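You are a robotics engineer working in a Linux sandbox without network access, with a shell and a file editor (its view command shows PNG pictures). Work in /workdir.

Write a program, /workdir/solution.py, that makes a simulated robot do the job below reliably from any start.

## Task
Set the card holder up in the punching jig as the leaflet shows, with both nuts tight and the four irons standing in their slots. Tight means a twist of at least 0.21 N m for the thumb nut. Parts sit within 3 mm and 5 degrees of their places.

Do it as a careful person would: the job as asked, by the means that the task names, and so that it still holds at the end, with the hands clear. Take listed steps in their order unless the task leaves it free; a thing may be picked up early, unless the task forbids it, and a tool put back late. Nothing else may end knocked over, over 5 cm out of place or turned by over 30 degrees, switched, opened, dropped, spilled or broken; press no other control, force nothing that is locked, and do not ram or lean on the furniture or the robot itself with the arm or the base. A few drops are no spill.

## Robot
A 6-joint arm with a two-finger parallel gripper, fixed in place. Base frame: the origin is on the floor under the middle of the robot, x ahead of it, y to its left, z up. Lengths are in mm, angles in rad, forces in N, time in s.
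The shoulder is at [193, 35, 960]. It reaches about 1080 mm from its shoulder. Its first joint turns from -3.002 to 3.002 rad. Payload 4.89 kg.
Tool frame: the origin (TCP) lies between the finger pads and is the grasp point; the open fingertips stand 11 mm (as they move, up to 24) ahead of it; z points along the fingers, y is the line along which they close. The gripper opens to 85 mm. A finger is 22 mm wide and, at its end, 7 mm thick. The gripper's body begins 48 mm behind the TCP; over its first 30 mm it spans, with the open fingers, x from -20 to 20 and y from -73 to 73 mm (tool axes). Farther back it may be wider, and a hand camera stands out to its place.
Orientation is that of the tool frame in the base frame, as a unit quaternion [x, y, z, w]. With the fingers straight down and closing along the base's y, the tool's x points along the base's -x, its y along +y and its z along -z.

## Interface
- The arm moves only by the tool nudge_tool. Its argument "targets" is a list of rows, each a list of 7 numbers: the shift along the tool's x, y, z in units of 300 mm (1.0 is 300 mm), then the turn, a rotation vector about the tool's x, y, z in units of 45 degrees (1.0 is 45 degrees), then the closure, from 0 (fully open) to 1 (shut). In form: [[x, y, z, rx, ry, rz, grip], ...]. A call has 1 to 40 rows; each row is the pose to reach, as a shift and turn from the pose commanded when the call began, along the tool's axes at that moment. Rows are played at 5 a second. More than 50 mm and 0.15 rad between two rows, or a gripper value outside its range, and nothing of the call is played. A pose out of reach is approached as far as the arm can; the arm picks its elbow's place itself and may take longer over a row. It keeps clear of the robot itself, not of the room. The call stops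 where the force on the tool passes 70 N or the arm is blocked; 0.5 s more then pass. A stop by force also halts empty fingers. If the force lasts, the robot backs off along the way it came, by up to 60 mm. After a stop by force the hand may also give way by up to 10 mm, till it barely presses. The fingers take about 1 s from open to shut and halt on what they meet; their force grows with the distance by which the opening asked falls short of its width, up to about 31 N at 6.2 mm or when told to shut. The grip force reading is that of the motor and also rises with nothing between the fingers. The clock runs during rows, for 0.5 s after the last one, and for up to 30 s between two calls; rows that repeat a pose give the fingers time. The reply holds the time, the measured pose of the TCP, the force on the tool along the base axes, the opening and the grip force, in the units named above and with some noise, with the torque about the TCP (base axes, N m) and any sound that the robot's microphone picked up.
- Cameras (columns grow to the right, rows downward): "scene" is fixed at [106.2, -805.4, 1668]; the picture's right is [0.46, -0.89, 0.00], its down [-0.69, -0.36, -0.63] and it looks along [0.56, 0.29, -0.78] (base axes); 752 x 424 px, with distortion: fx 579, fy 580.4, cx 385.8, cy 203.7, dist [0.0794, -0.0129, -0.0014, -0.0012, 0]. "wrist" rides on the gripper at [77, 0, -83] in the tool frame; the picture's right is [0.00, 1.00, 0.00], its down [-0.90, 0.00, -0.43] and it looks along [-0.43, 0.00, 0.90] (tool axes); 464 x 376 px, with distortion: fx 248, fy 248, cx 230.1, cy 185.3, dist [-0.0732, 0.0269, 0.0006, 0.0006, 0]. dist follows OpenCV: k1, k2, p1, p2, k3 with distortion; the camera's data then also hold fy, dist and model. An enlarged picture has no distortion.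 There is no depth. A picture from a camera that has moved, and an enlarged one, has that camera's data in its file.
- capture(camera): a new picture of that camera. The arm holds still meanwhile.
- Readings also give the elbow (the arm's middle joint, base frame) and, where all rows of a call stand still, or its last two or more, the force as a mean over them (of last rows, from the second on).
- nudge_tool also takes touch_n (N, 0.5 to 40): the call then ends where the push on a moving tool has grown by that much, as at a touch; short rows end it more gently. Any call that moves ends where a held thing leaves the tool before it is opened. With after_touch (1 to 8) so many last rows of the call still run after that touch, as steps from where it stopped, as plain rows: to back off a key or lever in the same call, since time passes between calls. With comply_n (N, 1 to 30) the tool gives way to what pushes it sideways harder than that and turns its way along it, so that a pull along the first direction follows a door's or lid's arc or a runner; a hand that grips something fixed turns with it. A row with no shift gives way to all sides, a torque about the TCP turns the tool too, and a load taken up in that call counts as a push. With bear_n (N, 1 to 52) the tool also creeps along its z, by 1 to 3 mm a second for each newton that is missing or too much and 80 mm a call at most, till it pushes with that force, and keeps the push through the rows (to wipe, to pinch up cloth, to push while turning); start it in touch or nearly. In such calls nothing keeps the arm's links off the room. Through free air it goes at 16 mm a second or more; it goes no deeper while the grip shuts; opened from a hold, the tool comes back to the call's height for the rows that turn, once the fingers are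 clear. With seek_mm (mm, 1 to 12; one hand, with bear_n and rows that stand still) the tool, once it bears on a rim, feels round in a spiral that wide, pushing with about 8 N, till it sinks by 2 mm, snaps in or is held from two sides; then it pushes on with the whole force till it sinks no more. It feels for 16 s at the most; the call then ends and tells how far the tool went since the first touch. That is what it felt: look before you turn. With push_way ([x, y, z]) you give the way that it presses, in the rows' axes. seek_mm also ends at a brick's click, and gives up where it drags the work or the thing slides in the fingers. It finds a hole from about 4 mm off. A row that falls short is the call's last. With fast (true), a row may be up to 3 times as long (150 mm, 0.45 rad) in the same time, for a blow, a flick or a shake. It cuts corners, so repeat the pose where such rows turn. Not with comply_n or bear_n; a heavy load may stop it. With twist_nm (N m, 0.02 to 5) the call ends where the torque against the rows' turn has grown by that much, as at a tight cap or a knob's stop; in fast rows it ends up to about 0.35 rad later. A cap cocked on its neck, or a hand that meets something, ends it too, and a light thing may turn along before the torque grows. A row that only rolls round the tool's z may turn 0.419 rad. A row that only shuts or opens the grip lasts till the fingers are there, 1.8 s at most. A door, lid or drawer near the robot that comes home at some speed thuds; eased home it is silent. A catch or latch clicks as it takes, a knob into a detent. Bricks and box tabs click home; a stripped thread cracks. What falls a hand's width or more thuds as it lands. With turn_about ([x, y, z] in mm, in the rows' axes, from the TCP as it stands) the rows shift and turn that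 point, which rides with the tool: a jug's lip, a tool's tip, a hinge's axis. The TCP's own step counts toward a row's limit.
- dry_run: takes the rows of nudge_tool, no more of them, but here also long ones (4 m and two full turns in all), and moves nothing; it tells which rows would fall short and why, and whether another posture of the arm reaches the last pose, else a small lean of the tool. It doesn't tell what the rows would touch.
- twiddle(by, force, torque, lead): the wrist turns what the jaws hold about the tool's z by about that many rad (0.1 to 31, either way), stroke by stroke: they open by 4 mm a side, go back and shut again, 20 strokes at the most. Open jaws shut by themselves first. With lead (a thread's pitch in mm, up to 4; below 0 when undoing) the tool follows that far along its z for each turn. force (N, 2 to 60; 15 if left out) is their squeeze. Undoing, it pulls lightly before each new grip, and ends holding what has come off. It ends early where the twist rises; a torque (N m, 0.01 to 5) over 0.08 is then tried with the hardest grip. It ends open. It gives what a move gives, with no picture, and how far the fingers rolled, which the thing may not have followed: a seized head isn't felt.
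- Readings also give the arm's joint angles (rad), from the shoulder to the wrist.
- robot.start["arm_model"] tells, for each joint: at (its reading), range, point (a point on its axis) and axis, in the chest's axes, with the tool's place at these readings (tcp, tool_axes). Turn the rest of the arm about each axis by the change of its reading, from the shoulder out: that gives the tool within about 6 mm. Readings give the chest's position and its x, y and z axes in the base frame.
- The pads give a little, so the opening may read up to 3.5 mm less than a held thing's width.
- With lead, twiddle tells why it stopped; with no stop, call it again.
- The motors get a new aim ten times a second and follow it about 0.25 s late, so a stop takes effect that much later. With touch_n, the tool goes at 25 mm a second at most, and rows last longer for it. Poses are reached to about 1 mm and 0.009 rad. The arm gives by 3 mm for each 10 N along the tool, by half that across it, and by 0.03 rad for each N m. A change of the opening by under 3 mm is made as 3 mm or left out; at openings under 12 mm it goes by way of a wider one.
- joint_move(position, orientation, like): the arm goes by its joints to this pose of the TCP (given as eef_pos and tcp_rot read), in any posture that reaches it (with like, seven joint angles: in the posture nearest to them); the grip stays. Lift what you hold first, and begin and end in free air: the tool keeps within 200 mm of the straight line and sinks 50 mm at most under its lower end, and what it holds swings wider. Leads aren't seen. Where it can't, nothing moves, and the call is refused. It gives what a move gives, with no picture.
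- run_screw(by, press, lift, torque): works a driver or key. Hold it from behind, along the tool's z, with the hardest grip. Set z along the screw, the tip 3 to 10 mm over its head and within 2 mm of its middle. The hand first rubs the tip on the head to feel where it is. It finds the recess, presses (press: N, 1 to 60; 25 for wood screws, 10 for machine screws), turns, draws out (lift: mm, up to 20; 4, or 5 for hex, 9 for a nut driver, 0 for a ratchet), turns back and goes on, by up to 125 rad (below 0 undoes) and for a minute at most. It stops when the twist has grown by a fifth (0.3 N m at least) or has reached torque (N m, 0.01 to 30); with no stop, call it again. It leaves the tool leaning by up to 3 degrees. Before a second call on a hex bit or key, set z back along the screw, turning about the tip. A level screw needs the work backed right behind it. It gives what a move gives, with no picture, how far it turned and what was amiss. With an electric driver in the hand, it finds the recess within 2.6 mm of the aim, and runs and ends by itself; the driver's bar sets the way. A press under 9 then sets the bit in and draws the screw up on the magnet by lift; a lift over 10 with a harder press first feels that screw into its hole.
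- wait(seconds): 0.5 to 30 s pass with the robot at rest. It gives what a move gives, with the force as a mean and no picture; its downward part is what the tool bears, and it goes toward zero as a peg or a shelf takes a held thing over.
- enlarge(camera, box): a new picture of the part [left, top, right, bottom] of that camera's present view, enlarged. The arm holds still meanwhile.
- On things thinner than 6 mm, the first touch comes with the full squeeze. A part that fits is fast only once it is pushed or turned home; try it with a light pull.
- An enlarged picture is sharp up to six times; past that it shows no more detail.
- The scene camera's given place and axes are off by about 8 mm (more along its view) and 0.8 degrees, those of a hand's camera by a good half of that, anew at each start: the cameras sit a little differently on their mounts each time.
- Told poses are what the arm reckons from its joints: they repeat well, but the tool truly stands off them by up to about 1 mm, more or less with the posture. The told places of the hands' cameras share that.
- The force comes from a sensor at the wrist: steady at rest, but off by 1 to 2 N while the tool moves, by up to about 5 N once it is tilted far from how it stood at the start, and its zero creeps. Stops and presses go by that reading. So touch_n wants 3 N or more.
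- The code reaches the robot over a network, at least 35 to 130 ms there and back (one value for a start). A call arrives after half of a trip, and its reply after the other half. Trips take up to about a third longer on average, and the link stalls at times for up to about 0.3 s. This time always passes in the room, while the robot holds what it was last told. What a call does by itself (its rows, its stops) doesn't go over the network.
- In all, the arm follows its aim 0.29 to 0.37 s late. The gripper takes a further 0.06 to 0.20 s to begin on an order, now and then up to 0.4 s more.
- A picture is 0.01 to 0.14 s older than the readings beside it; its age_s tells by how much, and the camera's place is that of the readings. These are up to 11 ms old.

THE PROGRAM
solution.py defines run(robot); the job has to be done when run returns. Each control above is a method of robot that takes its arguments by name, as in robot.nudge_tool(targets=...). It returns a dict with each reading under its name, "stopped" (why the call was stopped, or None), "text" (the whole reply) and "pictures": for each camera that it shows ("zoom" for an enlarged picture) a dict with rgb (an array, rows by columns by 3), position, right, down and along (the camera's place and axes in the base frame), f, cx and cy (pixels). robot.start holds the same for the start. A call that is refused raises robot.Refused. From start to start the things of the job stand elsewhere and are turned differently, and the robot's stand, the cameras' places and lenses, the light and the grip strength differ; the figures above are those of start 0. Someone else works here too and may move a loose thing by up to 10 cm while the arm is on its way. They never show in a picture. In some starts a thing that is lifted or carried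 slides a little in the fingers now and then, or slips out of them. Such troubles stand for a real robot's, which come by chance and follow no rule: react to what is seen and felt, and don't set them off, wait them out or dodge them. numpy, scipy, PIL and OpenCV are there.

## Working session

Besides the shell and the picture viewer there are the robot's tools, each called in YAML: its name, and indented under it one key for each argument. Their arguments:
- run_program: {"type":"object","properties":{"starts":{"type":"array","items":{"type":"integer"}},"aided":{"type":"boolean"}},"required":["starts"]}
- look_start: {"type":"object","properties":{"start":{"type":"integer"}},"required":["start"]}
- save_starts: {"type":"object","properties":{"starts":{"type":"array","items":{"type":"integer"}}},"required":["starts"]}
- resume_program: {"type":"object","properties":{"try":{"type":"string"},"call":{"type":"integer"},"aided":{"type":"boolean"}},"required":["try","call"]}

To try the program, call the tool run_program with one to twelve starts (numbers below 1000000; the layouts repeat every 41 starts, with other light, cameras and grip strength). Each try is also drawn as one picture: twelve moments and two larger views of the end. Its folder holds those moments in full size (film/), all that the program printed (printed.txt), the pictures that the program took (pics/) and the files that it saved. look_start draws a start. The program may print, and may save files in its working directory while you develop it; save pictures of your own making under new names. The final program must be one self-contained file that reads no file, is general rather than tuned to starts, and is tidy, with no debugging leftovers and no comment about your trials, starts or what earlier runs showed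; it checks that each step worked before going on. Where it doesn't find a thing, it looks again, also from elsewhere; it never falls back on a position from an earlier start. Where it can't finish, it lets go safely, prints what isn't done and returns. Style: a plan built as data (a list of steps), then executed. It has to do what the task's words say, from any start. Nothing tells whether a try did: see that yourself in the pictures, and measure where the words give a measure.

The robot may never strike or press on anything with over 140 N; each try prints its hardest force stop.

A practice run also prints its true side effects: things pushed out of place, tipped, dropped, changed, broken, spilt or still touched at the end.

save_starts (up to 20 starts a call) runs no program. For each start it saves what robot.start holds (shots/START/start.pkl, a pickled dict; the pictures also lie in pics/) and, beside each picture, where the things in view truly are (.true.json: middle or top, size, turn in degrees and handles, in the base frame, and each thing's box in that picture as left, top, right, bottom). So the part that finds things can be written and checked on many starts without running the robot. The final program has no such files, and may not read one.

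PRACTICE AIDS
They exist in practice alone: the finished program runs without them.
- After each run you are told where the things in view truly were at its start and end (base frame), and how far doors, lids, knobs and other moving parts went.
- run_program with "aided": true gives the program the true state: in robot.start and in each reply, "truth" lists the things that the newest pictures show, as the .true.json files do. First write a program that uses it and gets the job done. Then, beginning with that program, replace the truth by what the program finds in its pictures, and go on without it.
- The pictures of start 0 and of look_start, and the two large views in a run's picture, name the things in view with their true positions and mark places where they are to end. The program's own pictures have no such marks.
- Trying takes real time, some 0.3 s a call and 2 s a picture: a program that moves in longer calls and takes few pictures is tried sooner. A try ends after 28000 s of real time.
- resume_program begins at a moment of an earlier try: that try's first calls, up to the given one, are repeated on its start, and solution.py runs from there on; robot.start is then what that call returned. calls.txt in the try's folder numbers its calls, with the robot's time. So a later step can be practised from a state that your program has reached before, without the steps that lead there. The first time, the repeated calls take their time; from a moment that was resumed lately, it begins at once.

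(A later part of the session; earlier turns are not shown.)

```bash
cd /workdir && wc -l src/*.py && cat src/e_*.py
```

```text
   83 src/a_head.py
  177 src/b_arm.py
  218 src/c_eye.py
   93 src/d_search.py
  267 src/e_things.py
  321 src/f_bench.py
  363 src/g_work.py
 1522 total


# ---------------------------------------------------------------- the things

USUAL_BENCH = 750.0
TRAY_FLOOR = 5.0
STUD = (54.55, -14.0)
STUD_TOP = 36.4
SLEEVE_TOP = 40.1
THREAD_PITCH = 1.25
NUT_TOP = 54.8
NUT_RUN = 8.0           # from resting on the stud to tight
STEEP = 0.55            # a lean of the hand beyond this is for parts that have fallen over
TIGHT = 0.3             # N m that the nuts are given
TIGHT_ENOUGH = 0.245    # N m that will do where the fingers slip first; 0.21 is asked


def patch(half_x, half_y, z, at=(0, 0), spacing=14.0):
    """Points all over a level rectangle."""
    xs, ys = (np.linspace(-half, half, math.ceil(2 * half / spacing) + 1) for half in (half_x, half_y))
    return np.array([(at[0] + x, at[1] + y, z) for x in xs for y in ys])


def relief(*blocks):
    """Close points on the tops of blocks, each given by its middle, half its length and width, and its top."""
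    return np.concatenate([patch(half_x, half_y, z, (x, y), 4.0) for x, y, half_x, half_y, z in blocks])


def rim(half_x, half_y):
    return [block for side in (-1, 1) for block in ((side * (half_x - 2), 0, 2, half_y, 0), (0, side * (half_y - 2), half_x, 2, 0))]


@dataclass(frozen=True, eq=False)
class Fixture:
    """The jig or a tray."""
    name: str
    outline: Outline
    height: float
    score: float        # the least that a true sighting gets
    relief: np.ndarray


@dataclass(frozen=True)
class Grip:
    width: float
    opening: float      # on the way in
    release: float      # on letting go
    depth: float        # of the fingertips under the top face
    squeeze: float = FULL_GAP
    offset: float = 0.0     # along the part's y
    turn: float = 0.0       # of the hand from the part's x


@dataclass(frozen=True, eq=False)
class Kind:
    name: str
    outline: Outline
    half: tuple         # half its length and width
    height: float
    period: float       # the turn after which it is the same again; 0 if it is round
    grip: Grip
    tray: Fixture
    homes: tuple        # where the tray keeps it: x and y, and its top's height over the bench
    slack: float        # how far over its seat it may be let go
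    guide: float = STUD_TOP     # the top of what guides it to its seat
    front: Outline = None       # what the hand camera sees of it in the fingers
    crest: np.ndarray = None    # its highest points
    body: Solid = None          # all of it, if it can fall over
    falls: tuple = ()           # the tilts and rolls at which it then lies
    neck: float = 0.0           # how far under its top it is then gripped
    sway: float = 0.0           # how far it may lean where it stands
    play: tuple = (2.5, 0.07)   # how far it may seem shifted and turned from its seat
    sure: float = 0.4           # the least agreement at which it counts as seen
    warmth: tuple = (-9, 9)     # the range of its log ratio of red to blue

    def top(self):
        return patch(*self.half, 0) if self.crest is None else self.crest

    def hull(self):
        return np.concatenate([self.top(), patch(*self.half, -self.height)])

    def is_iron(self):
        return self.height > 100

    def slop(self):
        """How it may differ from a guess where it stands."""
        return 3, 3, 0.4, self.sway, self.sway, 0.04 if self.period else 0

    def shape(self, pose):
        """What is to be seen of it from above when it lies so."""
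        return self.body if fallen(pose) else self.outline

    def shape_in_hand(self, hold):
        """What is to be seen of it when it is held so."""
        askew = abs(hold[1, 1]) < 0.7 if self.is_iron() else lean_of(hold) > STEEP
        return self.body if askew and self.body else self.front or self.outline

    def resting(self, tilt=0.0, roll=0.0):
        """Its pose from the spot under its middle, with its foot the way of x if it is tilted."""
        pose = stepped(np.eye(4), (0, 0, 0, 0, -tilt, 0)) @ level(0, 0, self.height / 2, roll)
        return raised(pose, -carry(pose, self.body.points if self.body else self.hull())[:, 2].min())


def fallen(pose):
    return tilt_of(pose) > 0.5


def pocket_outline():
    xs = np.linspace(47, -47, 24)
    return joined([line((-50, 19, 0), (-50, -19, 0), 4, 4, 1.5), line((-50, -19, 0), (50, -19, 0), 4, 5, 1.5),
                   line((50, -19, 0), (50, 19, 0), 4, 4, 1.5), curve(np.c_[xs, 15 - 4 * np.cos(xs * math.pi / 50), 0 * xs], 1.5)])


def iron_front(blade):
    """The edges of an iron seen along its blade, of which this is half the width."""
    edges = [((-4, -3.2, 0), (-4, 3.2, 0), 0.8), ((-4, -1.2, -60), (-4, 1.2, -60), 0.6), ((-blade, -1.2, -70.3), (-blade, 1.2, -70.3), 0.6)]
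    for side in (-1, 1):
        edges += [((-4, 4 * side, -37), (-4, 4 * side, -55), 2), ((-4, 3.8 * side, -57.5), (-4, 2.4 * side, -65), 1.5),
                  ((-blade, 1.8 * side, -72), (-blade, 1.8 * side, -92), 2.5)]
    return joined([line(a, b, spacing, face=(-1, 0, 0)) for a, b, spacing in edges]).tinted(*ANY_STEP)


def iron_body(blade):
    return Solid([slabs((4, 4, 0), (4, 4, -56.5), (4, 3.3, -60.5)),
                  slabs((4, 3.3, -60.5), (blade, 1.8, -70.3), (blade, 1.8, -94), (blade - 0.5, 0.5, -104.5))], 2.0, ANY_STEP)


def iron(name, blade, places):
    handle = Solid([slabs((4, 4, -0.8), (4, 4, -36))], 1.2, ANY_STEP, [box(4, 4, 1.2, 0.8, (0, 0, -0.8))], cut=-35)
    return Kind(name, handle, (blade, 4), 105, math.pi,
                Grip(8, 18, 20, 26), IRON_TRAY, tuple((x, -49, 110) for x in places), 3.6, SLEEVE_TOP, iron_front(blade),
                body=iron_body(blade), falls=((math.pi / 2, 0), (math.pi / 2, math.pi / 2)), neck=22, sway=0.04, play=(8, 0.25), sure=0.58,
                warmth=(-9, 0.15))


ANY_STEP = [sign * np.array(tint) for tint in ((0.4, 0.4, 0.4), (1, 0, -1), (1, -1, 0)) for sign in (1, -1)]
BRASS, GREEN, YELLOW = (0, 1.2, -0.6), (0, 0.7, 0), (0, 1, -1)
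SLEEVES = [((side * 45.5, 19, 0), 5.37, 10.47) for side in (-1, 1)] + [((side * 16, -28, 0), 14.45, 5.38) for side in (-1, 1)]
STUD_TOPS = joined([ring(3.4, 16, (side * STUD[0], STUD[1], STUD_TOP - 0.5)) for side in (-1, 1)]).tinted((0.7, 0, 0))

JIG = Fixture("punching jig", box(84.9, 54.9, 4, 5, wall=13).tinted((-1, 1.1, 0)), 14, 0.55,
              relief((0, 0, 85, 55, 0), *((x, y, 3, 3, 23) for x in (-36, 36) for y in (-37, 37)),
                     *((side * STUD[0], STUD[1], 3, 3, STUD_TOP) for side in (-1, 1))))
LEATHER_TRAY = Fixture("leather tray", box(194.3, 64.3, 8, 12, wall=12).tinted((0.5, 0, 0)), 12, 0.77,
                       relief(*rim(194, 64), *((x, 0, 5, 24, 1) for x in (-28, 28)), *((x, 0, 5, 11, 0.5) for x in (97, 153))))
IRON_TRAY = Fixture("iron tray", box(149.3, 79.3, 8, 12, wall=12).tinted((0.5, 0, 0)), 12, 0.77,
                    relief(*rim(149, 79), (-70, 10, 50, 5, -1), (-70, 52, 30, 4, -1), *((x, -45, 4, 4, 1) for x in (-115, -65)),
                           *((x, -49, half, 8, 20) for x, half in ((-15, 12), (30, 16), (75, 12), (120, 16)))))

PAD = Kind("punching pad", joined([box(50, 32, 5, 3, wall=wall) for wall in (0, 10)]).tinted((0, 0, 1)), (50, 32), 10, math.pi,
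           Grip(64, 78, 72, 7.5), LEATHER_TRAY, ((-125, 0, 15),), 3.0, warmth=(-9, 0.35))
BACK = Kind("tan back panel", box(50, 34, 4, 5, wall=1.5).tinted((1, 0, -1)), (50, 34), 2, math.pi,
            Grip(68, 80, 75, 5, squeeze=3), LEATHER_TRAY, ((0, 0, 15),), 2.5, warmth=(0.85, 9))
POCKET = Kind("brown pocket panel", pocket_outline().tinted((0, -1, 0), (1, -1, 0)), (50, 19), 2, 2 * math.pi,
              Grip(31, 48, 36, 4.3, squeeze=3, offset=-3.5), LEATHER_TRAY, ((125, 0, 14.5),), 3.8, warmth=(0.45, 9))
PLATE = Kind("clear guide plate",
             Solid([slabs((x, y, 0), (x, y, -20.6), at=at) for at, x, y in SLEEVES], 2.5, [GREEN, YELLOW],
                   [box(x - 1.72, y - 1.72, 2, 0.7, at).hollow() for at, x, y in SLEEVES]),
             (66, 34), 26.1, 2 * math.pi, Grip(20, 34, 30, 1.5, offset=2, turn=math.pi / 2), IRON_TRAY, ((-70, 30, 35.6),), 3.0,
             crest=np.concatenate([patch(x, y, 0, at) for at, x, y in SLEEVES] + [patch(8, 8, 15.3, (0, 2))]))
WASHER = Kind("fibre washer", ring(9, 32, wall=4).tinted((1, -1.2, 0)), (7, 7), 4, 0,
              Grip(18, 30, 23, 5), IRON_TRAY, ((-115, -45, 17), (-65, -45, 17)), 10.0)
NUT = Kind("thumb nut", joined([ring(13.6, 40), ring(4.45, 16).hollow()]).tinted(BRASS), (11, 11), 31, 0,
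           Grip(28, 40, 40, 12), IRON_TRAY, ((50, 35, 36), (110, 35, 36)), 2.5,
           front=joined([ring(13.6, 40), ring(4.45, 16).hollow(), ring(8, 14, (0, 0, -31), arc=2.4)]).tinted(BRASS),
           body=Solid([drum(13.7, 0, -12), drum(8, -12, -31)], 1.5, [YELLOW]), falls=((1.28, 0), (math.pi, 0)), neck=6, play=(4, 0))
NARROW = iron("narrow stitching iron", 7, (-15, 75))
WIDE = iron("wide stitching iron", 11, (30, 120))
KINDS = (PAD, BACK, POCKET, PLATE, WASHER, NUT, NARROW, WIDE)

# The leaflet leans back behind the iron tray; these points, in that tray's frame, cover it with some room to spare.
LEAFLET = np.array([(x, 95 - 0.2 * x + back, min(265, 1.37 * back) - IRON_TRAY.height)
                    for x in range(-140, 341, 20) for back in range(0, 241, 15)])


@lru_cache(maxsize=None)
def hand_points(gap):
    """Points on the hand and its camera, in the tool's frame."""
    fingers = [patch(half_x, out / 2, z, (0, side * (gap + out) / 2))
               for side in (-1, 1) for half_x, out, z in ((11, 8, tip_reach(gap)), (11, 10, 3), (14, 22, -15), (14, 26, -32))]
    body = [patch(*section) for section in ((20, max(55, gap / 2 + 31), -48), (38, 60, -80), (42, 45, -115), (42, 42, -150))]
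    return np.concatenate(fingers + body + [patch(28, 25, z, (72, 0)) for z in (-62, -100)])


@lru_cache(maxsize=None)
def fingertip_points(*gaps):
    """Close points on the ends of the fingers at these openings, in the tool's frame."""
    return np.concatenate([patch(11, 3.5, tip_reach(gap) - back, (0, side * (gap / 2 + 3.5)), 4.0)
                           for gap in gaps for side in (-1, 1) for back in (0, 8, 16, 24)])


def clearance(points, tops, slack):
    """The least room between these points and the things under these tops."""
    return float(np.maximum(cdist(points[:, :2], tops[:, :2]) - slack, points[:, 2:] - tops[:, 2]).min(initial=99))


@lru_cache(maxsize=None)
def pinch(width, lean, below, above):
    """The leaning tool's pose when its pads reach so far below the origin, and are centred on it up to so far above."""
    tool = tool_at((0, 0, 0), 0, lean)
    pad = carry(tool, [(x, 0, tip_reach(width) - back) for x in range(-11, 12) for back in range(37)])
    lowest = pad[:, 2].min()
    return level(-pad[pad[:, 2] < lowest + below + above, 0].mean(), 0, -below - lowest) @ tool


def grasp_of(kind, turn=0.0, lean=0.0, shift=0.0):
    """The tool's pose in the frame of an upright part, turned, leaning and shifted along the part so."""
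    grip = kind.grip
    return level(shift, grip.offset, 0, grip.turn + turn) @ pinch(grip.width, lean, grip.depth, kind.top()[:, 2].max())


@dataclass(eq=False)
class Part:
    """One of the loose things."""
    kind: Kind
    home: np.ndarray                # its place in the tray
    pose: np.ndarray                # where it was last seen or let go
    astray: bool = False            # it lies elsewhere than at home
    lost_near: np.ndarray = None    # where it went missing, as long as it has to be looked for
    blocked: tuple = ()             # poses of the tool that the fingers could not get down to

    def grasp(self, turn, lean, shift):
        """The tool's pose for taking it."""
        kind, tilt, foot = self.kind, tilt_of(self.pose), -self.pose[:3, 2]
        if not fallen(self.pose):
            return self.pose @ grasp_of(kind, turn, lean, shift)
        neck = carry(self.pose, (0, 0, -kind.neck - shift))
        girth = kind.grip.width / 2 * math.sin(tilt) + kind.neck * max(0.0, -math.cos(tilt))
        return level(*neck, math.atan2(foot[1], foot[0]) + turn) @ pinch(kind.grip.width, lean, min(girth - 1.3, 8), girth)

    def hold(self, tool):
        """Its pose in the frame of the tool that takes it, turned so that its -x side faces the hand camera if that makes no odds."""
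        x, y, _ = -carry(seen_from(self.pose, tool), CAMERA_PLACE)
        turn, period = math.atan2(y, x), self.kind.period
        return seen_from(tool, self.pose @ level(0, 0, 0, turn - wrap(turn, period) if period else turn))


@dataclass(frozen=True, eq=False)
class Step:
    action: str
    kind: Kind = None
    seat: np.ndarray = None     # in the jig's frame
    where: str = ""

    def __str__(self):
        return " ".join(filter(None, (self.action, "the", self.where, self.kind.name if self.kind else "bench")))


def on_stud(side, z):
    return level(side * STUD[0], STUD[1], z, math.pi / 2)


SIDES = (("left", -1), ("right", 1))
PLATE_SEAT = level(0, 0, SLEEVE_TOP)
PLAN = [
    Step("survey"),
    Step("lay", PAD, level(0, 0, 10)),
    Step("lay", BACK, level(0, 0, 12)),
    Step("lay", POCKET, level(0, -14.4, 14)),
    Step("lay", PLATE, PLATE_SEAT),
    *(Step("lay", WASHER, on_stud(side, 23.5), where) for where, side in SIDES),
    *(Step(action, NUT, on_stud(side, NUT_TOP + rise), where)
      for where, side in SIDES for action, rise in (("start", NUT_RUN), ("screw down", 0))),
    *(Step("tighten", NUT, on_stud(side, NUT_TOP), where) for where, side in SIDES),
    *(Step("stand", NARROW, level(side * 45.5, 19, 117, math.pi / 2), where) for where, side in SIDES),
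    *(Step("stand", WIDE, level(side * 16, -28, 119), where) for where, side in SIDES),
]
```

```bash
cd /workdir && cat src/f_*.py
```

```text
# ---------------------------------------------------------------- at the bench

SEEN = 0.3          # the least agreement at which an outline counts as seen
SLIDING = (3, 3, 0, 0, 0, 0.03)     # how the jig or a tray may differ from a guess


def tinge(view, kind, pose):
    """What a wrong colour takes from a sighting's score. A standing iron mirrors the colours round it."""
    if kind.is_iron() and not fallen(pose):
        return 0.0
    core = [(0, 0, -z) for z in range(4, 92, 4)] if kind.is_iron() else patch(0.7 * kind.half[0], 0.3 * kind.half[1], 0, spacing=7)
    red, _, blue = np.median(tones(view.sample(view.project(carry(pose, [core])))[0]), axis=0)
    return 0.5 * abs(red - blue - np.clip(red - blue, *kind.warmth))


class Bench:
    """What is known of the bench, and moving and looking over it."""

    def __init__(self, robot):
        self.robot, self.arm = robot, Arm(robot)
        self.setbacks = Trouble, robot.Refused, ValueError, cv2.error
        self.lens, self.lens_tool = View(robot.start["pictures"]["wrist"]), self.arm.pose
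        self.mount = np.zeros(6)
        self.table = USUAL_BENCH
        self.places = {}
        self.leaflet = np.zeros((0, 3))
        self.loose = []
        self.seated = []
        self.plate_shift = None                 # from its seat, once it lies there
        self.held, self.hold = None, None       # the part in the fingers, and its pose in the tool's frame

    # -------- moving

    def obstacles(self, but=None, on_jig=True):
        """Points on the tops of all that stands on the bench."""
        tops = [self.leaflet] + [carry(part.pose, part.kind.hull()) for part in self.loose if part is not but]
        if JIG in self.places and on_jig:
            jig = self.places[JIG]
            tops += [carry(jig, [(side * STUD[0], STUD[1], STUD_TOP) for side in (-1, 1)])]
            tops += [carry(jig @ step.seat, step.kind.top()) for step in self.seated]
        return np.concatenate(tops)

    def surroundings(self, part):
        """Close points on all that stands round a part and is higher than its underside."""
        tops = [carry(pose, fixture.relief) for fixture, pose in self.places.items()]
        tops += [carry(pose, patch(*kind.half, 0, spacing=4.0) if kind.crest is None else kind.crest)
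                 for kind, pose in [(each.kind, each.pose) for each in self.loose if each is not part]
                 + [(step.kind, self.places[JIG] @ step.seat) for step in self.seated]]
        tops, hull = np.concatenate(tops), carry(part.pose, part.kind.hull())
        under = hull[:, 2].min() - tops[:, 2] if fallen(part.pose) else -part.kind.height - carry(np.linalg.inv(part.pose), tops)[:, 2]
        return tops[(np.linalg.norm(tops[:, :2] - part.pose[:2, 3], axis=1) < 90) & (under < -0.8)]

    def hand(self, tool, gap):
        """Points on the hand, and on the underside of the wrist."""
        outer, inner, across = self.arm.wrist(tool)
        joints = (outer, inner, inner - self.arm.side * across)
        return np.concatenate([carry(tool, hand_points(gap))] + [patch(45, 45, -60, spacing=30) + joint for joint in joints])

    def safe_height(self, tools):
        """The least height of the TCP at which the hand and its load pass over everything along these poses."""
        load = carry(self.hold, self.held.kind.hull()) if self.held else np.zeros((0, 3))
        tops, height = self.obstacles(), -math.inf
        for tool in (at_height(tool, 0) for tool in tools):
            points = np.concatenate([self.hand(tool, max(self.arm.gap, self.arm.opening)), carry(tool, load)])
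            under = np.where(cdist(points[:, :2], tops[:, :2]) < 17, tops[:, 2], -math.inf).max(1, initial=self.table + 34)
            height = max(height, (under + 10 - points[:, 2]).max())
        return height

    def move(self, *goals, **options):
        why = self.arm.move(*goals, **options)
        if why:
            raise Trouble(f"the arm stopped: {why}")

    def travel(self, goal):
        """Go up, over everything, and down to the goal or to the least safe height over it."""
        arm = self.arm
        goal = at_height(goal, min(max(goal[2, 3], self.safe_height([goal])), arm.ceiling(goal)))
        if goal[2, 3] < self.table + 20:
            raise Trouble("the place is out of reach")
        way = [arm.aim] + arm.path(goal, 15)
        height = self.safe_height(way)
        free = [tool for tool in way if arm.ceiling(tool) > height] or [max(way, key=arm.ceiling)]
        stops = [at_height(tool, max(tool[2, 3], min(height, arm.ceiling(tool)))) for tool in (way[0], free[0], free[-1], goal)]
        for stop in stops + [goal]:
            if not np.allclose(stop, arm.aim, atol=0.02):
                why = arm.move(stop, stride=20 if apart(stop, arm.aim) < 3 else 30 if self.held else 40)
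                if why and not (why == FELL_SHORT and stop is stops[0]):
                    raise Trouble(f"the arm stopped: {why}")

    def vantage(self, place, height, turn=0.0):
        """The hand so high over a place, or as near to that as the arm reaches."""
        arm = self.arm
        radius, bearing = arm.polar(place)
        spots = [(*(arm.axis + r * np.array([math.cos(bearing), math.sin(bearing)])), self.table + height)
                 for r in np.arange(max(radius, 380), 370, -10)]
        return next(tool for tool in (tool_at(spot, arm.shoulder_turn(spot) + turn) for spot in spots) if arm.reaches(raised(tool, 20)))

    def overlook(self, place, height, turn=0.0):
        self.travel(self.vantage(place, height, turn))
        return self.look()

    # -------- looking

    def look(self, points=None, margin=0.0):
        """A picture from the hand camera, enlarged on these points."""
        size = np.array(self.lens.rgb.shape[1::-1])
        centre, half = size / 2, size / 2
        if points is not None:
            self.lens.remount(self.mount)
            points = np.concatenate([points + shift for shift in patch(margin, margin, 0)])
            pixels = self.lens.project(carry(self.lens_tool @ np.linalg.inv(self.arm.pose), points))
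            low, high = pixels.min(0) - 6, pixels.max(0) + 6
            half = half / np.clip((size / (high - low)).min(), 1, 6)
            centre = np.clip((low + high) / 2, half, size - half)
        reply = self.robot.enlarge(camera="wrist", box=[int(edge) for edge in np.r_[centre - half, centre + half]])
        return View(reply["pictures"]["zoom"], self.mount)

    def sightings(self, view, fixture, centre, radius, cell):
        poses = [level(*centre, self.table + fixture.height, yaw) for yaw in np.arange(0, math.pi, 0.04)]
        return search([view], fixture.outline, poses, radius, cell, 2)

    def find_fixtures(self, wanted):
        """Follow up what the scene camera shows with the hand camera; with no lead, look from elsewhere.
        Returns the hand camera's picture of each."""
        arm, found, visited = self.arm, {}, []
        scene, bearing = View(self.robot.capture(camera="scene")["pictures"]["scene"]), arm.polar(arm.pose[:3, 3])[1]
        swings = [0.5, -0.5, 1.0, -1.0, 1.5, -1.5, 2.0, -2.0]
        while swings:
            leads = [(score - fixture.score, pose[:3, 3]) for fixture in wanted if fixture not in found
                     for pose, score in self.sightings(scene, fixture, arm.axis, 1000, 5)
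                     if score > fixture.score and all(np.linalg.norm(pose[:2, 3] - spot[:2]) > 60 for spot in visited)]
            if leads:
                spot = max(leads, key=lambda lead: lead[0])[1]
            else:
                way = bearing + swings.pop(0)
                spot = arm.axis + 620 * np.array([math.cos(way), math.sin(way)])
            visited.append(spot)
            view = self.overlook(spot, 310)
            for fixture in set(wanted) - set(found):
                pose, score = self.sightings(view, fixture, arm.pose[:2, 3], 330, 3)[0]
                pose, share = refine([view], fixture.outline, pose, (5, 5, 15, 0, 0, 0.05), 8)
                if score > fixture.score and share > SEEN:
                    self.places[fixture], found[fixture], bearing = pose, view, arm.polar(pose[:3, 3])[1]
            if len(found) == len(wanted):
                return found
            scene = View(self.robot.capture(camera="scene")["pictures"]["scene"])
        raise Trouble("not found: " + ", ".join(fixture.name for fixture in wanted if fixture not in found))

    def note_tray(self, tray, view):
        """Fit the tray, tell its front from its back by what it keeps, and list its parts."""
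        view.remount(self.mount)
        pose = refine([view], tray.outline, at_height(self.places[tray], self.table + tray.height), (5, 5, 0, 0, 0, 0.05), 10)[0]

        def stock(pose):
            homes = [(kind, pose @ level(x, y, z - tray.height)) for kind in KINDS if kind.tray is tray for x, y, z in kind.homes]
            return [Part(kind, home, home) for kind, home in homes]

        def evidence(pose):
            return sum(search([view], part.kind.outline, swung(part.kind.outline, part.pose, 0.05), 10, 1.5, 1)[0][1] for part in stock(pose))

        self.places[tray] = max((pose, pose @ level(0, 0, 0, math.pi)), key=evidence)
        self.loose = [part for part in self.loose if part.kind.tray is not tray] + stock(self.places[tray])

    def feel_jig(self):
        """The height of the jig's top, by a light touch in its middle."""
        arm, jig = self.arm, self.places[JIG]
        arm.opening = 0
        self.travel(tool_at(jig[:3, 3], arm.shoulder_turn(jig[:3, 3])))
        self.move(at_height(arm.aim, jig[2, 3] + tip_reach(0) + 20), stride=4, touch_n=4)
        if not arm.move(raised(arm.aim, -45), stride=1.5, touch_n=3):
            raise Trouble("the jig was not felt")
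        top = arm.pose[2, 3] - tip_reach(0)
        arm.opening = 0
        self.move(raised(arm.aim, 50), stride=20)
        arm.opening = FULL_GAP
        return top

    def survey(self):
        """Find the jig and the trays, and set the hand camera right by the jig."""
        arm, views = self.arm, []
        sights = self.find_fixtures((JIG, LEATHER_TRAY, IRON_TRAY))
        for tray in (LEATHER_TRAY, IRON_TRAY):
            self.note_tray(tray, sights[tray])
        self.leaflet = carry(self.places[IRON_TRAY], LEAFLET)
        jig = self.places[JIG]
        for turn, ahead, aside, height in ((0, -15, 85, 190), (0, -15, -85, 190), (1.3, -15, 0, 150), (-2.2, -15, 0, 150),
                                           (-1.1, -40, 0, 130), (0, -15, 0, 100)):
            self.travel(tool_at(jig[:3, 3] + height * UP, arm.shoulder_turn(jig[:3, 3]) + turn) @ level(-ahead, aside, 0))
            views.append(self.look(carry(jig, JIG.outline.points), 12))
        self.mount, self.places[JIG], share = calibrate(views, JIG.outline, jig)
        if share < 0.6:
            raise Trouble("the jig did not stay where it was seen")
        self.mount, jig, _ = calibrate(views, JIG.outline, at_height(self.places[JIG], self.feel_jig()))
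        self.places[JIG] = max((jig, jig @ level(0, 0, 0, math.pi)),
                               key=lambda pose: refine(views, STUD_TOPS, pose, (1, 1, 1, 0, 0, 0.01), 1.5)[1])
        self.table = jig[2, 3] - JIG.height
        for tray in (LEATHER_TRAY, IRON_TRAY):
            self.note_tray(tray, sights[tray])

    def glance(self, fixture):
        """Look at the jig or a tray from here. Returns its pose, or None if it does not show near its place.
        Once the plate hides the jig's edges, the plate's sleeves tell where the jig is."""
        was, outline, offset = self.places[fixture], fixture.outline, np.eye(4)
        if fixture is JIG and self.plate_shift is not None:
            outline, offset = PLATE.outline, self.plate_shift @ PLATE_SEAT
        pose, share = locate([self.look(carry(was @ offset, outline.points), 10)], outline, was @ offset, SLIDING, 20, 0.2)
        pose = pose @ np.linalg.inv(offset)
        if apart(pose, was) > 2:
            return pose if share > 0.45 else None
        return pose if share > SEEN else was if share > 0.15 else None

    def follow(self, fixture):
        """Look for the jig or a tray from here, or else from above. Returns its pose, and how far it has moved."""
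        was, pose = self.places[fixture], self.glance(fixture)
        for turn in (0, 1.2, -1.2):
            if pose is None:
                view = self.overlook(was[:3, 3], 260 if fixture is JIG else 310, turn)
                fit, share = locate([view], fixture.outline, was, SLIDING, 140, 1.5)
                pose = fit if share > SEEN else None
        if pose is None:
            raise Trouble(f"the {fixture.name} is not to be seen")
        return pose, apart(pose, was) + 85 * abs(wrap(yaw_of(pose) - yaw_of(was)))

    def glance_at_jig(self):
        pose = self.glance(JIG)
        self.places[JIG] = self.places[JIG] if pose is None else pose

    def travel_to_jig(self, goal):
        """Go to the pose that goal() gives from the jig's place, and see that the jig is still there."""
        for _ in range(4):
            self.travel(goal())
            there = self.arm.aim
            self.places[JIG], way = self.follow(JIG)
            if way < 4:
                return None if self.arm.aim is there else self.travel(goal())
        raise Trouble("the jig does not stay in its place")

    def tray_has_moved(self, tray):
        """See whether the tray is still in its place; if not, its parts have gone along."""
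        pose, way = self.follow(tray)
        if way > 8:
            shift, self.places[tray] = pose @ np.linalg.inv(self.places[tray]), pose
            for part in self.loose:
                if part.kind.tray is tray:
                    part.home, part.pose = shift @ part.home, part.pose if part.astray else shift @ part.pose
        return way > 8

    # -------- finding what has gone astray

    def study(self, kind, lead, turn=0.0):
        """Look at a lead from two sides, and from two more if in doubt. Returns the best fit, at any height,
        or None if it is no such part."""
        shape, views = kind.shape(lead), []
        middle, cell = middle_of(shape, lead), grain(shape)[0]
        for aside in (-35, 35):
            self.travel(self.vantage(middle, middle[2] - self.table + 80 + size_of(shape), turn) @ level(0, aside, 0))
            views.append(self.look(carry(lead, shape.points), 22))

        def hinge(pose):
            return level(*middle_of(shape, pose), math.atan2(pose[1, 2], pose[0, 2]))

        floor = carry(lead, kind.hull())[:, 2].min() - self.table
        rolls = (0, math.pi / 2) if kind.is_iron() and fallen(lead) else (0,)
        tips = np.array([-5, 0, 5] if fallen(lead) else [0]) / size_of(shape)
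        poses = [pose for roll, tip in product(rolls, tips) for pose in
                 swung(shape, stepped(hinge(lead), (0, 0, 0, 0, tip, 0)) @ seen_from(hinge(lead), lead) @ level(0, 0, 0, roll), 0.15)]
        leads = [search(views, shape, [raised(pose, rise - floor) for pose in poses], 20, cell, 1)[0] for rise in range(-3, 45, 3)]
        sigmas = (4, 4, 4, 0.01 if fallen(lead) else 0.15, 0.15, 0.06)
        fits = [refine(views, shape, pose, sigmas, reach * cell, hinge(pose))
                for pose, _ in sorted(leads, key=lambda lead: -lead[1])[:3] for reach in (2.5, 5)]
        pose, share = max(fits, key=lambda fit: fit[1])
        margin = share - tinge(views[0], kind, pose)
        margin += search(views, shape, [pose], 1, cell, 1)[0][1] - 1.3 if kind.is_iron() and fallen(pose) else -kind.sure - 0.05
        if -0.12 < margin < 0 and not turn:
            return self.study(kind, pose, 1.2)
        return pose if margin > 0 else None

    def leads(self, kind, spot, turn):
        """What may be such a part, standing or fallen, in the square of 280 mm round a spot; the likeliest first."""
        self.travel(self.vantage(spot, 240, turn))
        found = []
        for corner in patch(70, 70, self.table, spot[:2], spacing=140):
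            view = self.look(patch(75, 75, 12) + corner)
            for fall in kind.falls + ((0, 0),) * (not kind.is_iron()):
                pose = level(*corner) @ raised(kind.resting(*fall), 8)
                shape, swing = kind.shape(pose), math.pi if 0 < fall[0] < math.pi else kind.period / 2
                found += [(each, score - tinge(view, kind, each))
                          for each, score in search([view], shape, swung(shape, pose, swing), 75, grain(shape)[0], 3)]
        return [pose for pose, score in sorted(found, key=lambda lead: -lead[1])[:6] if score > (0.78 if kind.is_iron() else 0.55)]

    def is_other(self, part, pose):
        """Whether this is where a like part is known to be."""
        others = [each.pose for each in self.loose if each.kind.height == part.kind.height and each is not part]
        others += [self.places[JIG] @ step.seat for step in self.seated if step.kind is part.kind]
        middles = [carry(each, (0, 0, -part.kind.height / 2)) for each in [pose] + others]
        return any(np.linalg.norm((middle - middles[0]) * (1, 1, 0.3)) < 12 for middle in middles[1:])

    def hunt(self, part, seat):
        """Look for a lost part where it lay last and where it was to go, and all round where it went missing."""
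        kind, tried = part.kind, []
        self.arm.opening = FULL_GAP

        def leads():
            yield from (pose for pose in (part.pose, seat) if apart(pose, part.lost_near) < 120)
            for way, out, turn in [(0, 0, 0), *((k * math.pi / 2, 200, 0) for k in range(4)), (0, 0, 1.5)]:
                yield from self.leads(kind, part.lost_near[:3, 3] + (out * math.cos(way), out * math.sin(way), 0), turn)
            yield from (part.pose, part.home, seat)

        for lead in leads():
            hull = carry(lead, kind.hull())
            if self.is_other(part, lead) or any(np.abs(hull - each).max() < 6 for each in tried):
                continue
            tried.append(hull)
            pose = self.study(kind, lead)
            if pose is not None and not self.is_other(part, pose):
                part.pose, part.lost_near = pose, None
                part.astray = fallen(pose) or np.linalg.norm((pose - part.home)[:3, 3]) > 5
                return
        raise Trouble(f"the {kind.name} is not to be found")
```

```bash
cd /workdir && cat src/g_*.py
```

```text
# ---------------------------------------------------------------- the work

TRIES = 8
# Attempts to seat a part: the push, and how far the aim is shifted ahead of the camera and aside.
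PROBES = ((5, 0, 0), (7, 0, 0), (7, 1.3, 0), (7, -1.3, 0), (7, 0, 1.1), (7, 0, -1.1), (9, 2.7, 0), (9, -2.7, 0), (9, 4.1, 0), (9, -4.1, 0))


class Worker(Bench):
    """The steps of the plan."""

    # -------- choosing grasps

    def unease(self, tool, gap, tops, sweep=(0,)):
        """Small for an upright pose with room round the hand and with the wrist near its middle."""
        if not self.arm.reaches(raised(tool, 70)) or abs(tool[2, 1]) > 0.45:
            return 100.0
        worst = 0.0
        for each in (tool @ level(0, 0, 0, turn) for turn in sweep):
            points = self.hand(each, gap)
            upper = points[(points - each[:3, 3]) @ each[:3, 2] < -40]
            room = min(clearance(points, tops, 5), upper[:, 2].min() - self.table - 8)
            worst = max(worst, 0.5 * max(0, 16 - room) + 0.2 * self.arm.wrist_turn(each) ** 2)
        return worst + 3 * lean_of(tool) ** 2

    def seats(self, step):
        seat = self.places[JIG] @ (self.plate_shift if step.kind.is_iron() else np.eye(4)) @ step.seat
        return [seat @ level(0, 0, 0, turn) for turn in np.arange(0, 6, step.kind.period or math.pi)]

    def spare_seats(self, part):
        """Where the pad lay there is room to put a part down: an iron flat, a nut nearer to upright than it is."""
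        kind = part.kind
        spot = self.places[LEATHER_TRAY] @ level(*PAD.homes[0][:2], TRAY_FLOOR - LEATHER_TRAY.height)
        falls = kind.falls if kind.is_iron() else [(1.75 if tilt_of(part.pose) > 2.2 else 0, 0)]
        rolls = (0, math.pi) if kind.falls and falls[0][0] else (0,)
        return [spot @ level(0, 0, 0, yaw) @ kind.resting(tilt, roll + more)
                for yaw in np.arange(0, 6, math.pi if kind.period else math.pi / 4) for tilt, roll in falls for more in rolls]

    def landing(self, kind, seats, hold, but=None):
        """The easiest of these seats for a part that is held so, after its unease."""
        def unease(tool):
            sweep = (-1.2, 0, 1.2) if kind is NUT and lean_of(tool) < 0.1 else (0,)
            return self.unease(tool, kind.grip.release, self.obstacles(but, on_jig=lean_of(tool) > STEEP), sweep)

        return min(((unease(seat @ np.linalg.inv(hold)), seat) for seat in seats), key=lambda pair: pair[0])

    def best_grasp(self, part, seats):
        """The easiest pose of the tool for taking the part to one of these seats, after its unease."""
        kind, grip = part.kind, part.kind.grip
        tops, close_by = self.obstacles(but=part), self.surroundings(part)
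        turns = np.arange(0, 6.2, math.pi if kind.period or 0.5 < tilt_of(part.pose) < 2.6 else math.pi / 12)
        shifts = (0, -8, 8, -16, 16) if part.astray and kind.tray is LEATHER_TRAY else (0,)
        if fallen(part.pose):
            rounds, shifts = [np.arange(-1.05, 0.7, 0.15)], (0, -9, 9, 18) if kind.is_iron() else (0,)
        else:
            rounds = [(-0.45, 0.45)] if part.astray and kind.height < 3 else [(lean,) for lean in (0, 0.12, 0.24, 0.36, 0.48)]
        best, landings = (math.inf, None), {}
        for leans in rounds:
            for lean, turn, shift in product(leans, turns, shifts):
                tool = part.grasp(turn, lean, shift)
                hold = part.hold(tool)
                unease = (self.unease(tool, grip.opening, tops) + 12 * abs(lean) * (not fallen(part.pose)) + 0.1 * abs(shift)
                          + 0.1 * abs(wrap(heading(tool) - heading(self.arm.aim))))
                if part.astray and unease < best[0]:
                    unease += 4 * max(0, 3 - clearance(carry(tool, fingertip_points(grip.opening, grip.width)), close_by, 2))
                    unease += 8 * sum(apart(tool, each) < 6 and abs(tool[:3, 1] @ each[:3, 1]) > 0.9 for each in part.blocked)
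                if unease < best[0]:
                    key = tuple(hold.round(1).flat)
                    landings[key] = landings.get(key) or self.landing(kind, seats, hold, but=part)
                    best = min(best, (unease + landings[key][0], tool), key=lambda pair: pair[0])
            if best[0] < 5:
                break
        return best

    # -------- taking

    def approach(self, part, tool):
        """Hover over the part and see it. Returns the tool's pose for the grasp, or None if the part is no longer there."""
        arm, kind, was = self.arm, part.kind, part.pose
        arm.opening = kind.grip.opening
        if fallen(was):
            self.travel(raised(tool, 35))
            return tool
        hover, over_irons = raised(tool, kind.grip.depth + 32), self.table + 160
        if kind.tray is IRON_TRAY and hover[2, 3] < over_irons - 20 and not part.astray:
            self.travel(at_height(hover, over_irons))
            if self.tray_has_moved(kind.tray):
                return None
        self.travel(hover)
        if arm.aim[2, 3] > hover[2, 3] + 1 and clearance(self.hand(hover, arm.opening), self.obstacles(but=part), 5) > 8:
            self.move(hover, stride=8, touch_n=5)
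        view = self.look(carry(was, kind.outline.points), 8)
        pose, share = locate([view], kind.outline, was, kind.slop(), 14, 0.2 if kind.period else 0)
        if share > kind.sure - 0.1 * part.astray:
            part.pose = upright(pose, kind.neck) if kind.sway else pose
            return part.pose @ seen_from(was, tool) if apart(pose, was) < 8 else None
        if part.astray or not self.tray_has_moved(kind.tray):
            part.lost_near = was
        return None

    def descend(self, tool, within, spare=0.0):
        """Bring the open fingers down to this pose, or onto what lies at most so far above it."""
        arm = self.arm
        way = UP - tool[:3, 1] * tool[2, 1]
        over = level(*(way * (arm.aim[2, 3] - tool[2, 3]) / way[2])) @ tool
        self.move(over, stride=10)
        arm.settle(over, (0, 0, 20), within)
        met = arm.move(level(*(way * (spare + 3))) @ tool, stride=4, touch_n=6) if spare else None
        met = met or arm.move(tool, stride=1.5 if spare else 4, touch_n=3 if spare else 6)
        if met and arm.pose[2, 3] > tool[2, 3] + spare:
            raise Trouble("the fingers met something on their way down")

    def grips(self, kind):
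        arm, width = self.arm, kind.grip.width
        return arm.lost_at is None and max(width - 4.2, 0.85 * width, arm.opening + 1) < arm.gap < width + 2.2

    def pick(self, part, tool):
        arm, kind, grip = self.arm, part.kind, part.kind.grip
        part.lost_near, part.blocked = part.pose, (*part.blocked, tool)
        self.descend(tool, 0.6, max(2.5, grip.depth - kind.height + 3) if part.astray else 0)
        arm.lost_at, part.blocked = None, ()
        arm.fingers(max(0.0, grip.width - grip.squeeze))
        if not self.grips(kind):
            raise Trouble(f"the fingers missed the {kind.name}")
        self.loose.remove(part)
        self.held, self.hold, part.lost_near = part, part.hold(arm.pose), None
        self.move(raised(arm.aim, 32), stride=10)

    def fetch(self, part, step):
        """Take the part. One that has fallen over goes by way of the leather tray if it cannot go straight to its seat."""
        for _ in range(8):
            if part.lost_near is not None:
                self.hunt(part, self.places[JIG] @ step.seat)
                if self.sits(part.pose, step):
                    return
            seats, spare = self.seats(step), self.spare_seats(part)
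            unease, tool = self.best_grasp(part, seats)
            relay = fallen(part.pose) and (part.kind is NUT or unease > 5.5 and apart(part.pose, spare[0]) > 120)
            if relay:
                unease, tool = self.best_grasp(part, spare)
            tool = self.approach(part, tool)
            if tool is not None:
                self.pick(part, tool)
                if not relay:
                    return
                self.put_down(spare)
        raise Trouble(f"the {part.kind.name} does not stay in sight")

    # -------- placing

    def see_held(self):
        """Measure how the part sits in the fingers: as it was taken, or else slid down in them.
        Of one that was taken up lying, the camera can tell little more than the grasp does."""
        arm, kind, guess = self.arm, self.held.kind, self.arm.pose @ self.hold
        shape, steep = kind.shape_in_hand(self.hold), lean_of(self.hold) > STEEP
        views = [self.look(carry(guess, shape.points), 8)]
        about = level(*carry(arm.pose, (0, 0, tip_reach(arm.gap) - kind.grip.depth / 2)), heading(arm.pose))
        tip, turn = 0.004 if kind is WASHER else 0.03, 0.03 if kind.period and not kind.front else 0
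        if steep:
            pose, share = refine(views, shape, guess, (0.3, 1, 1, 0.01, 0.006, 0), 2.5, about)
        else:
            pose, share = locate(views, shape, guess, (2, 1, 0.15, tip / 3, tip, turn), 10, 0, about)
            slid, slid_share = refine(views, shape, guess, (0.1, 1, 4, tip / 3, 2 * tip, turn), 4, about)
            ahead = abs((pose - guess)[:3, 3] @ about[:3, 0])
            if slid[2, 3] < guess[2, 3] and slid_share > share + (-0.1 if ahead > 1.4 else 0.2):
                pose, share = slid, slid_share
        if not self.grips(kind) or (share < kind.sure - 0.15 and not steep):
            raise Trouble(f"the {kind.name} is not in the fingers as it should be")
        if share > SEEN - 0.05:
            self.hold = seen_from(arm.pose, pose)

    def lead_in(self, step):
        """How far over its seat a part first meets its guides."""
        return step.kind.guide + step.kind.height - step.seat[2, 3]

    def bring(self, step):
        """Hold the part just over its guides. Returns the tool's pose that puts it on its seat."""
        arm, lead = self.arm, self.lead_in(step)

        def goal():
            seat, pose = self.landing(self.held.kind, self.seats(step), self.hold)[1], arm.pose @ self.hold
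            return seat @ seen_from(upright(pose, step.kind.height) if tilt_of(pose) < 0.02 else pose, arm.pose)

        self.travel_to_jig(lambda: raised(goal(), lead + 10))
        if arm.aim[2, 3] > goal()[2, 3] + lead + 25:
            self.see_held()
            self.move(at_height(goal(), arm.aim[2, 3]), stride=10)
            self.move(raised(goal(), lead + 12), stride=5, touch_n=5)
            self.glance_at_jig()
        self.see_held()
        return goal()

    def insert(self, step, goal, push):
        """Lower the part onto its guides and down them. Returns how far over its seat it came to rest."""
        arm = self.arm
        mouth = raised(goal, self.lead_in(step) + 4)
        self.move(at_height(goal, max(arm.aim[2, 3], mouth[2, 3])), stride=10)
        if not arm.move(mouth, stride=2.5, touch_n=4):
            arm.settle(mouth, carry(self.hold, (0, 0, -step.kind.height)), 0.22)
            arm.move(raised(goal, -2.5), stride=1.5, touch_n=push)
        if not self.grips(step.kind):
            raise Trouble(f"the {step.kind.name} has left the fingers")
        return arm.pose[2, 3] - goal[2, 3]

    def seat(self, step):
        """Put the held part on its seat. Where it catches, try again a little to one side."""
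        for push, ahead, aside in PROBES:
            goal = self.bring(step)
            short = self.insert(step, level(*turned(heading(goal) * UP) @ (ahead, aside, 0)) @ goal, push)
            if short < step.kind.slack:
                return
            self.move(raised(self.arm.aim, max(0, self.lead_in(step) - short) + 8), stride=5)
        raise Trouble(f"the {step.kind.name} does not go onto its seat")

    def release(self):
        """Open the fingers. Until it is seen again, the part counts as lost."""
        arm, part = self.arm, self.held
        if arm.lost_at is None:
            part.pose = arm.pose @ self.hold
        part.lost_near = part.pose if arm.lost_at is None else arm.lost_at
        self.held = None
        self.loose.insert(0, part)
        arm.fingers(max(part.kind.grip.release, min(FULL_GAP, arm.gap + 4)))
        self.move(raised(arm.aim, part.kind.grip.depth + 32), stride=15)

    def put_down(self, seats):
        arm = self.arm
        goal = self.landing(self.held.kind, seats, self.hold)[1] @ np.linalg.inv(self.hold)
        self.travel(raised(goal, 12))
        if not arm.move(raised(goal, 8), stride=4, touch_n=4):
            arm.move(raised(goal, -4), stride=1.5, touch_n=3)
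        self.release()

    def sits(self, pose, step):
        off, (shift, twist) = seen_from(self.places[JIG] @ step.seat, pose), step.kind.play
        return (np.linalg.norm(off[:2, 3]) < shift and abs(off[2, 3]) < 2.5 and tilt_of(off) < 0.15
                and (not step.kind.period or abs(wrap(yaw_of(off), step.kind.period)) < twist))

    def confirm(self, step):
        """See that the part sits in its place. Returns its pose."""
        kind = step.kind
        if lean_of(self.arm.aim) > STEEP:
            self.travel(self.vantage((self.places[JIG] @ step.seat)[:3, 3], JIG.height + step.seat[2, 3] + 60))
        for _ in range(2):
            seat = self.places[JIG] @ step.seat
            view = self.look(carry(seat, kind.outline.points), 8)
            pose, share = locate([view], kind.outline, seat, kind.slop(), 10, 0)
            if share - tinge(view, kind, pose) > kind.sure - 0.1 and self.sits(pose, step):
                return pose
            self.glance_at_jig()
        raise Trouble(f"the {kind.name} does not sit in its place")

    def lay(self, step):
        part = self.held or next(part for part in self.loose if part.kind is step.kind)
        if not self.held:
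            self.fetch(part, step)
        if self.held:
            self.seat(step)
            self.release()
            part.pose = self.confirm(step)
        if step.kind is PLATE:
            off = seen_from(self.places[JIG] @ step.seat, part.pose)
            self.plate_shift = level(*off[:2, 3], 0, yaw_of(off))
        self.loose.remove(part)
        self.seated.append(step)

    # -------- the nuts

    def see_nut(self, step):
        """Hover over a nut on its stud. Returns the tool's pose for turning it, and how far it stands over its seat."""
        self.arm.opening, grasp = NUT.grip.opening, grasp_of(NUT)

        def seat():
            return self.landing(NUT, self.seats(step), np.linalg.inv(grasp))[1]

        self.travel_to_jig(lambda: raised(seat() @ grasp, NUT_RUN + 26))
        views = [self.look(carry(seat(), NUT.outline.points), 12)]
        fits = [refine(views, NUT.outline, raised(seat(), rise), (0.3, 0.3, 4, 0, 0, 0), 3) for rise in (0, NUT_RUN / 2, NUT_RUN)]
        pose, share = max(fits, key=lambda fit: fit[1])
        if share < SEEN:
            raise Trouble("the nut is not on its stud")
        return at_height(seat(), pose[2, 3]) @ grasp, (pose - seat())[2, 3]

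    def screw_down(self, step):
        """Turn the nut down its stud until the twist rises."""
        stopped = None
        for count in range(8):
            tool, rise = self.see_nut(step)
            if rise < 1.5 and (stopped or count > 4):
                return
            self.descend(tool, 0.35)
            stopped = self.arm.twiddle(by=5 * math.pi, force=15, torque=TIGHT, lead=THREAD_PITCH)
        raise Trouble("the nut does not go down")

    def tighten(self, step):
        """Twist the nut until it answers with the full torque."""
        arm = self.arm
        for _ in range(6):
            tool, rise = self.see_nut(step)
            if rise > 2:
                raise Trouble("the nut stands too high")
            self.descend(tool, 0.35)
            slack = arm.twist
            arm.fingers(0)
            why = arm.play([arm.aim @ level(0, 0, 0, 0.02 * k) for k in range(1, 31)], twist_nm=TIGHT)
            tight = (why and "torque" in why) or abs(arm.twist - slack) > TIGHT_ENOUGH
            arm.fingers(NUT.grip.opening)
            if tight:
                return self.move(raised(arm.aim, 30), stride=15)
        raise Trouble("the nut does not come tight")

    # -------- the plan

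    def put_away(self):
        """Put down what the hand holds: an iron held from above in its holder, anything else in the leather tray."""
        part = self.held
        if part.kind.is_iron() and lean_of(self.hold) < STEEP:
            return self.put_down([part.home, part.home @ level(0, 0, 0, math.pi)])
        self.put_down(self.spare_seats(part if lean_of(self.hold) > STEEP else replace(part, pose=part.home)))

    def recover(self, afresh):
        """Get the hand free after a step went wrong; to start afresh, put down what it holds."""
        arm = self.arm
        if self.held and not self.grips(self.held.kind):
            arm.lost_at = arm.pose if arm.lost_at is None else arm.lost_at
            return self.release()
        if not self.held and arm.opening < arm.gap + 1:
            arm.fingers(min(FULL_GAP, arm.gap + 8))
        arm.move(raised(arm.aim, 40), stride=10)
        if self.held and afresh:
            self.put_away()

    def perform(self, step):
        """Do a step, trying again where it goes wrong. Returns whether it is done."""
        action = {"survey": lambda _: self.survey(), "lay": self.lay, "start": self.lay, "stand": self.lay,
                  "screw down": self.screw_down, "tighten": self.tighten}[step.action]
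        for count in range(TRIES):
            try:
                action(step)
                return True
            except self.setbacks as trouble:
                print(f"{step}: {trouble}")
                with suppress(*self.setbacks):
                    self.recover(afresh=count % 2)
        return False

    def withdraw(self):
        arm = self.arm
        with suppress(*self.setbacks):
            if self.held:
                self.put_away()
        with suppress(self.robot.Refused):
            arm.move(at_height(arm.aim, max(arm.aim[2, 3], min(self.table + 250, arm.ceiling(arm.aim)))), stride=20)


def run(robot):
    worker = Worker(robot)
    for index, step in enumerate(PLAN):
        if not worker.perform(step):
            print("Not done: " + "; ".join(map(str, PLAN[index:])))
            break
    worker.withdraw()
```

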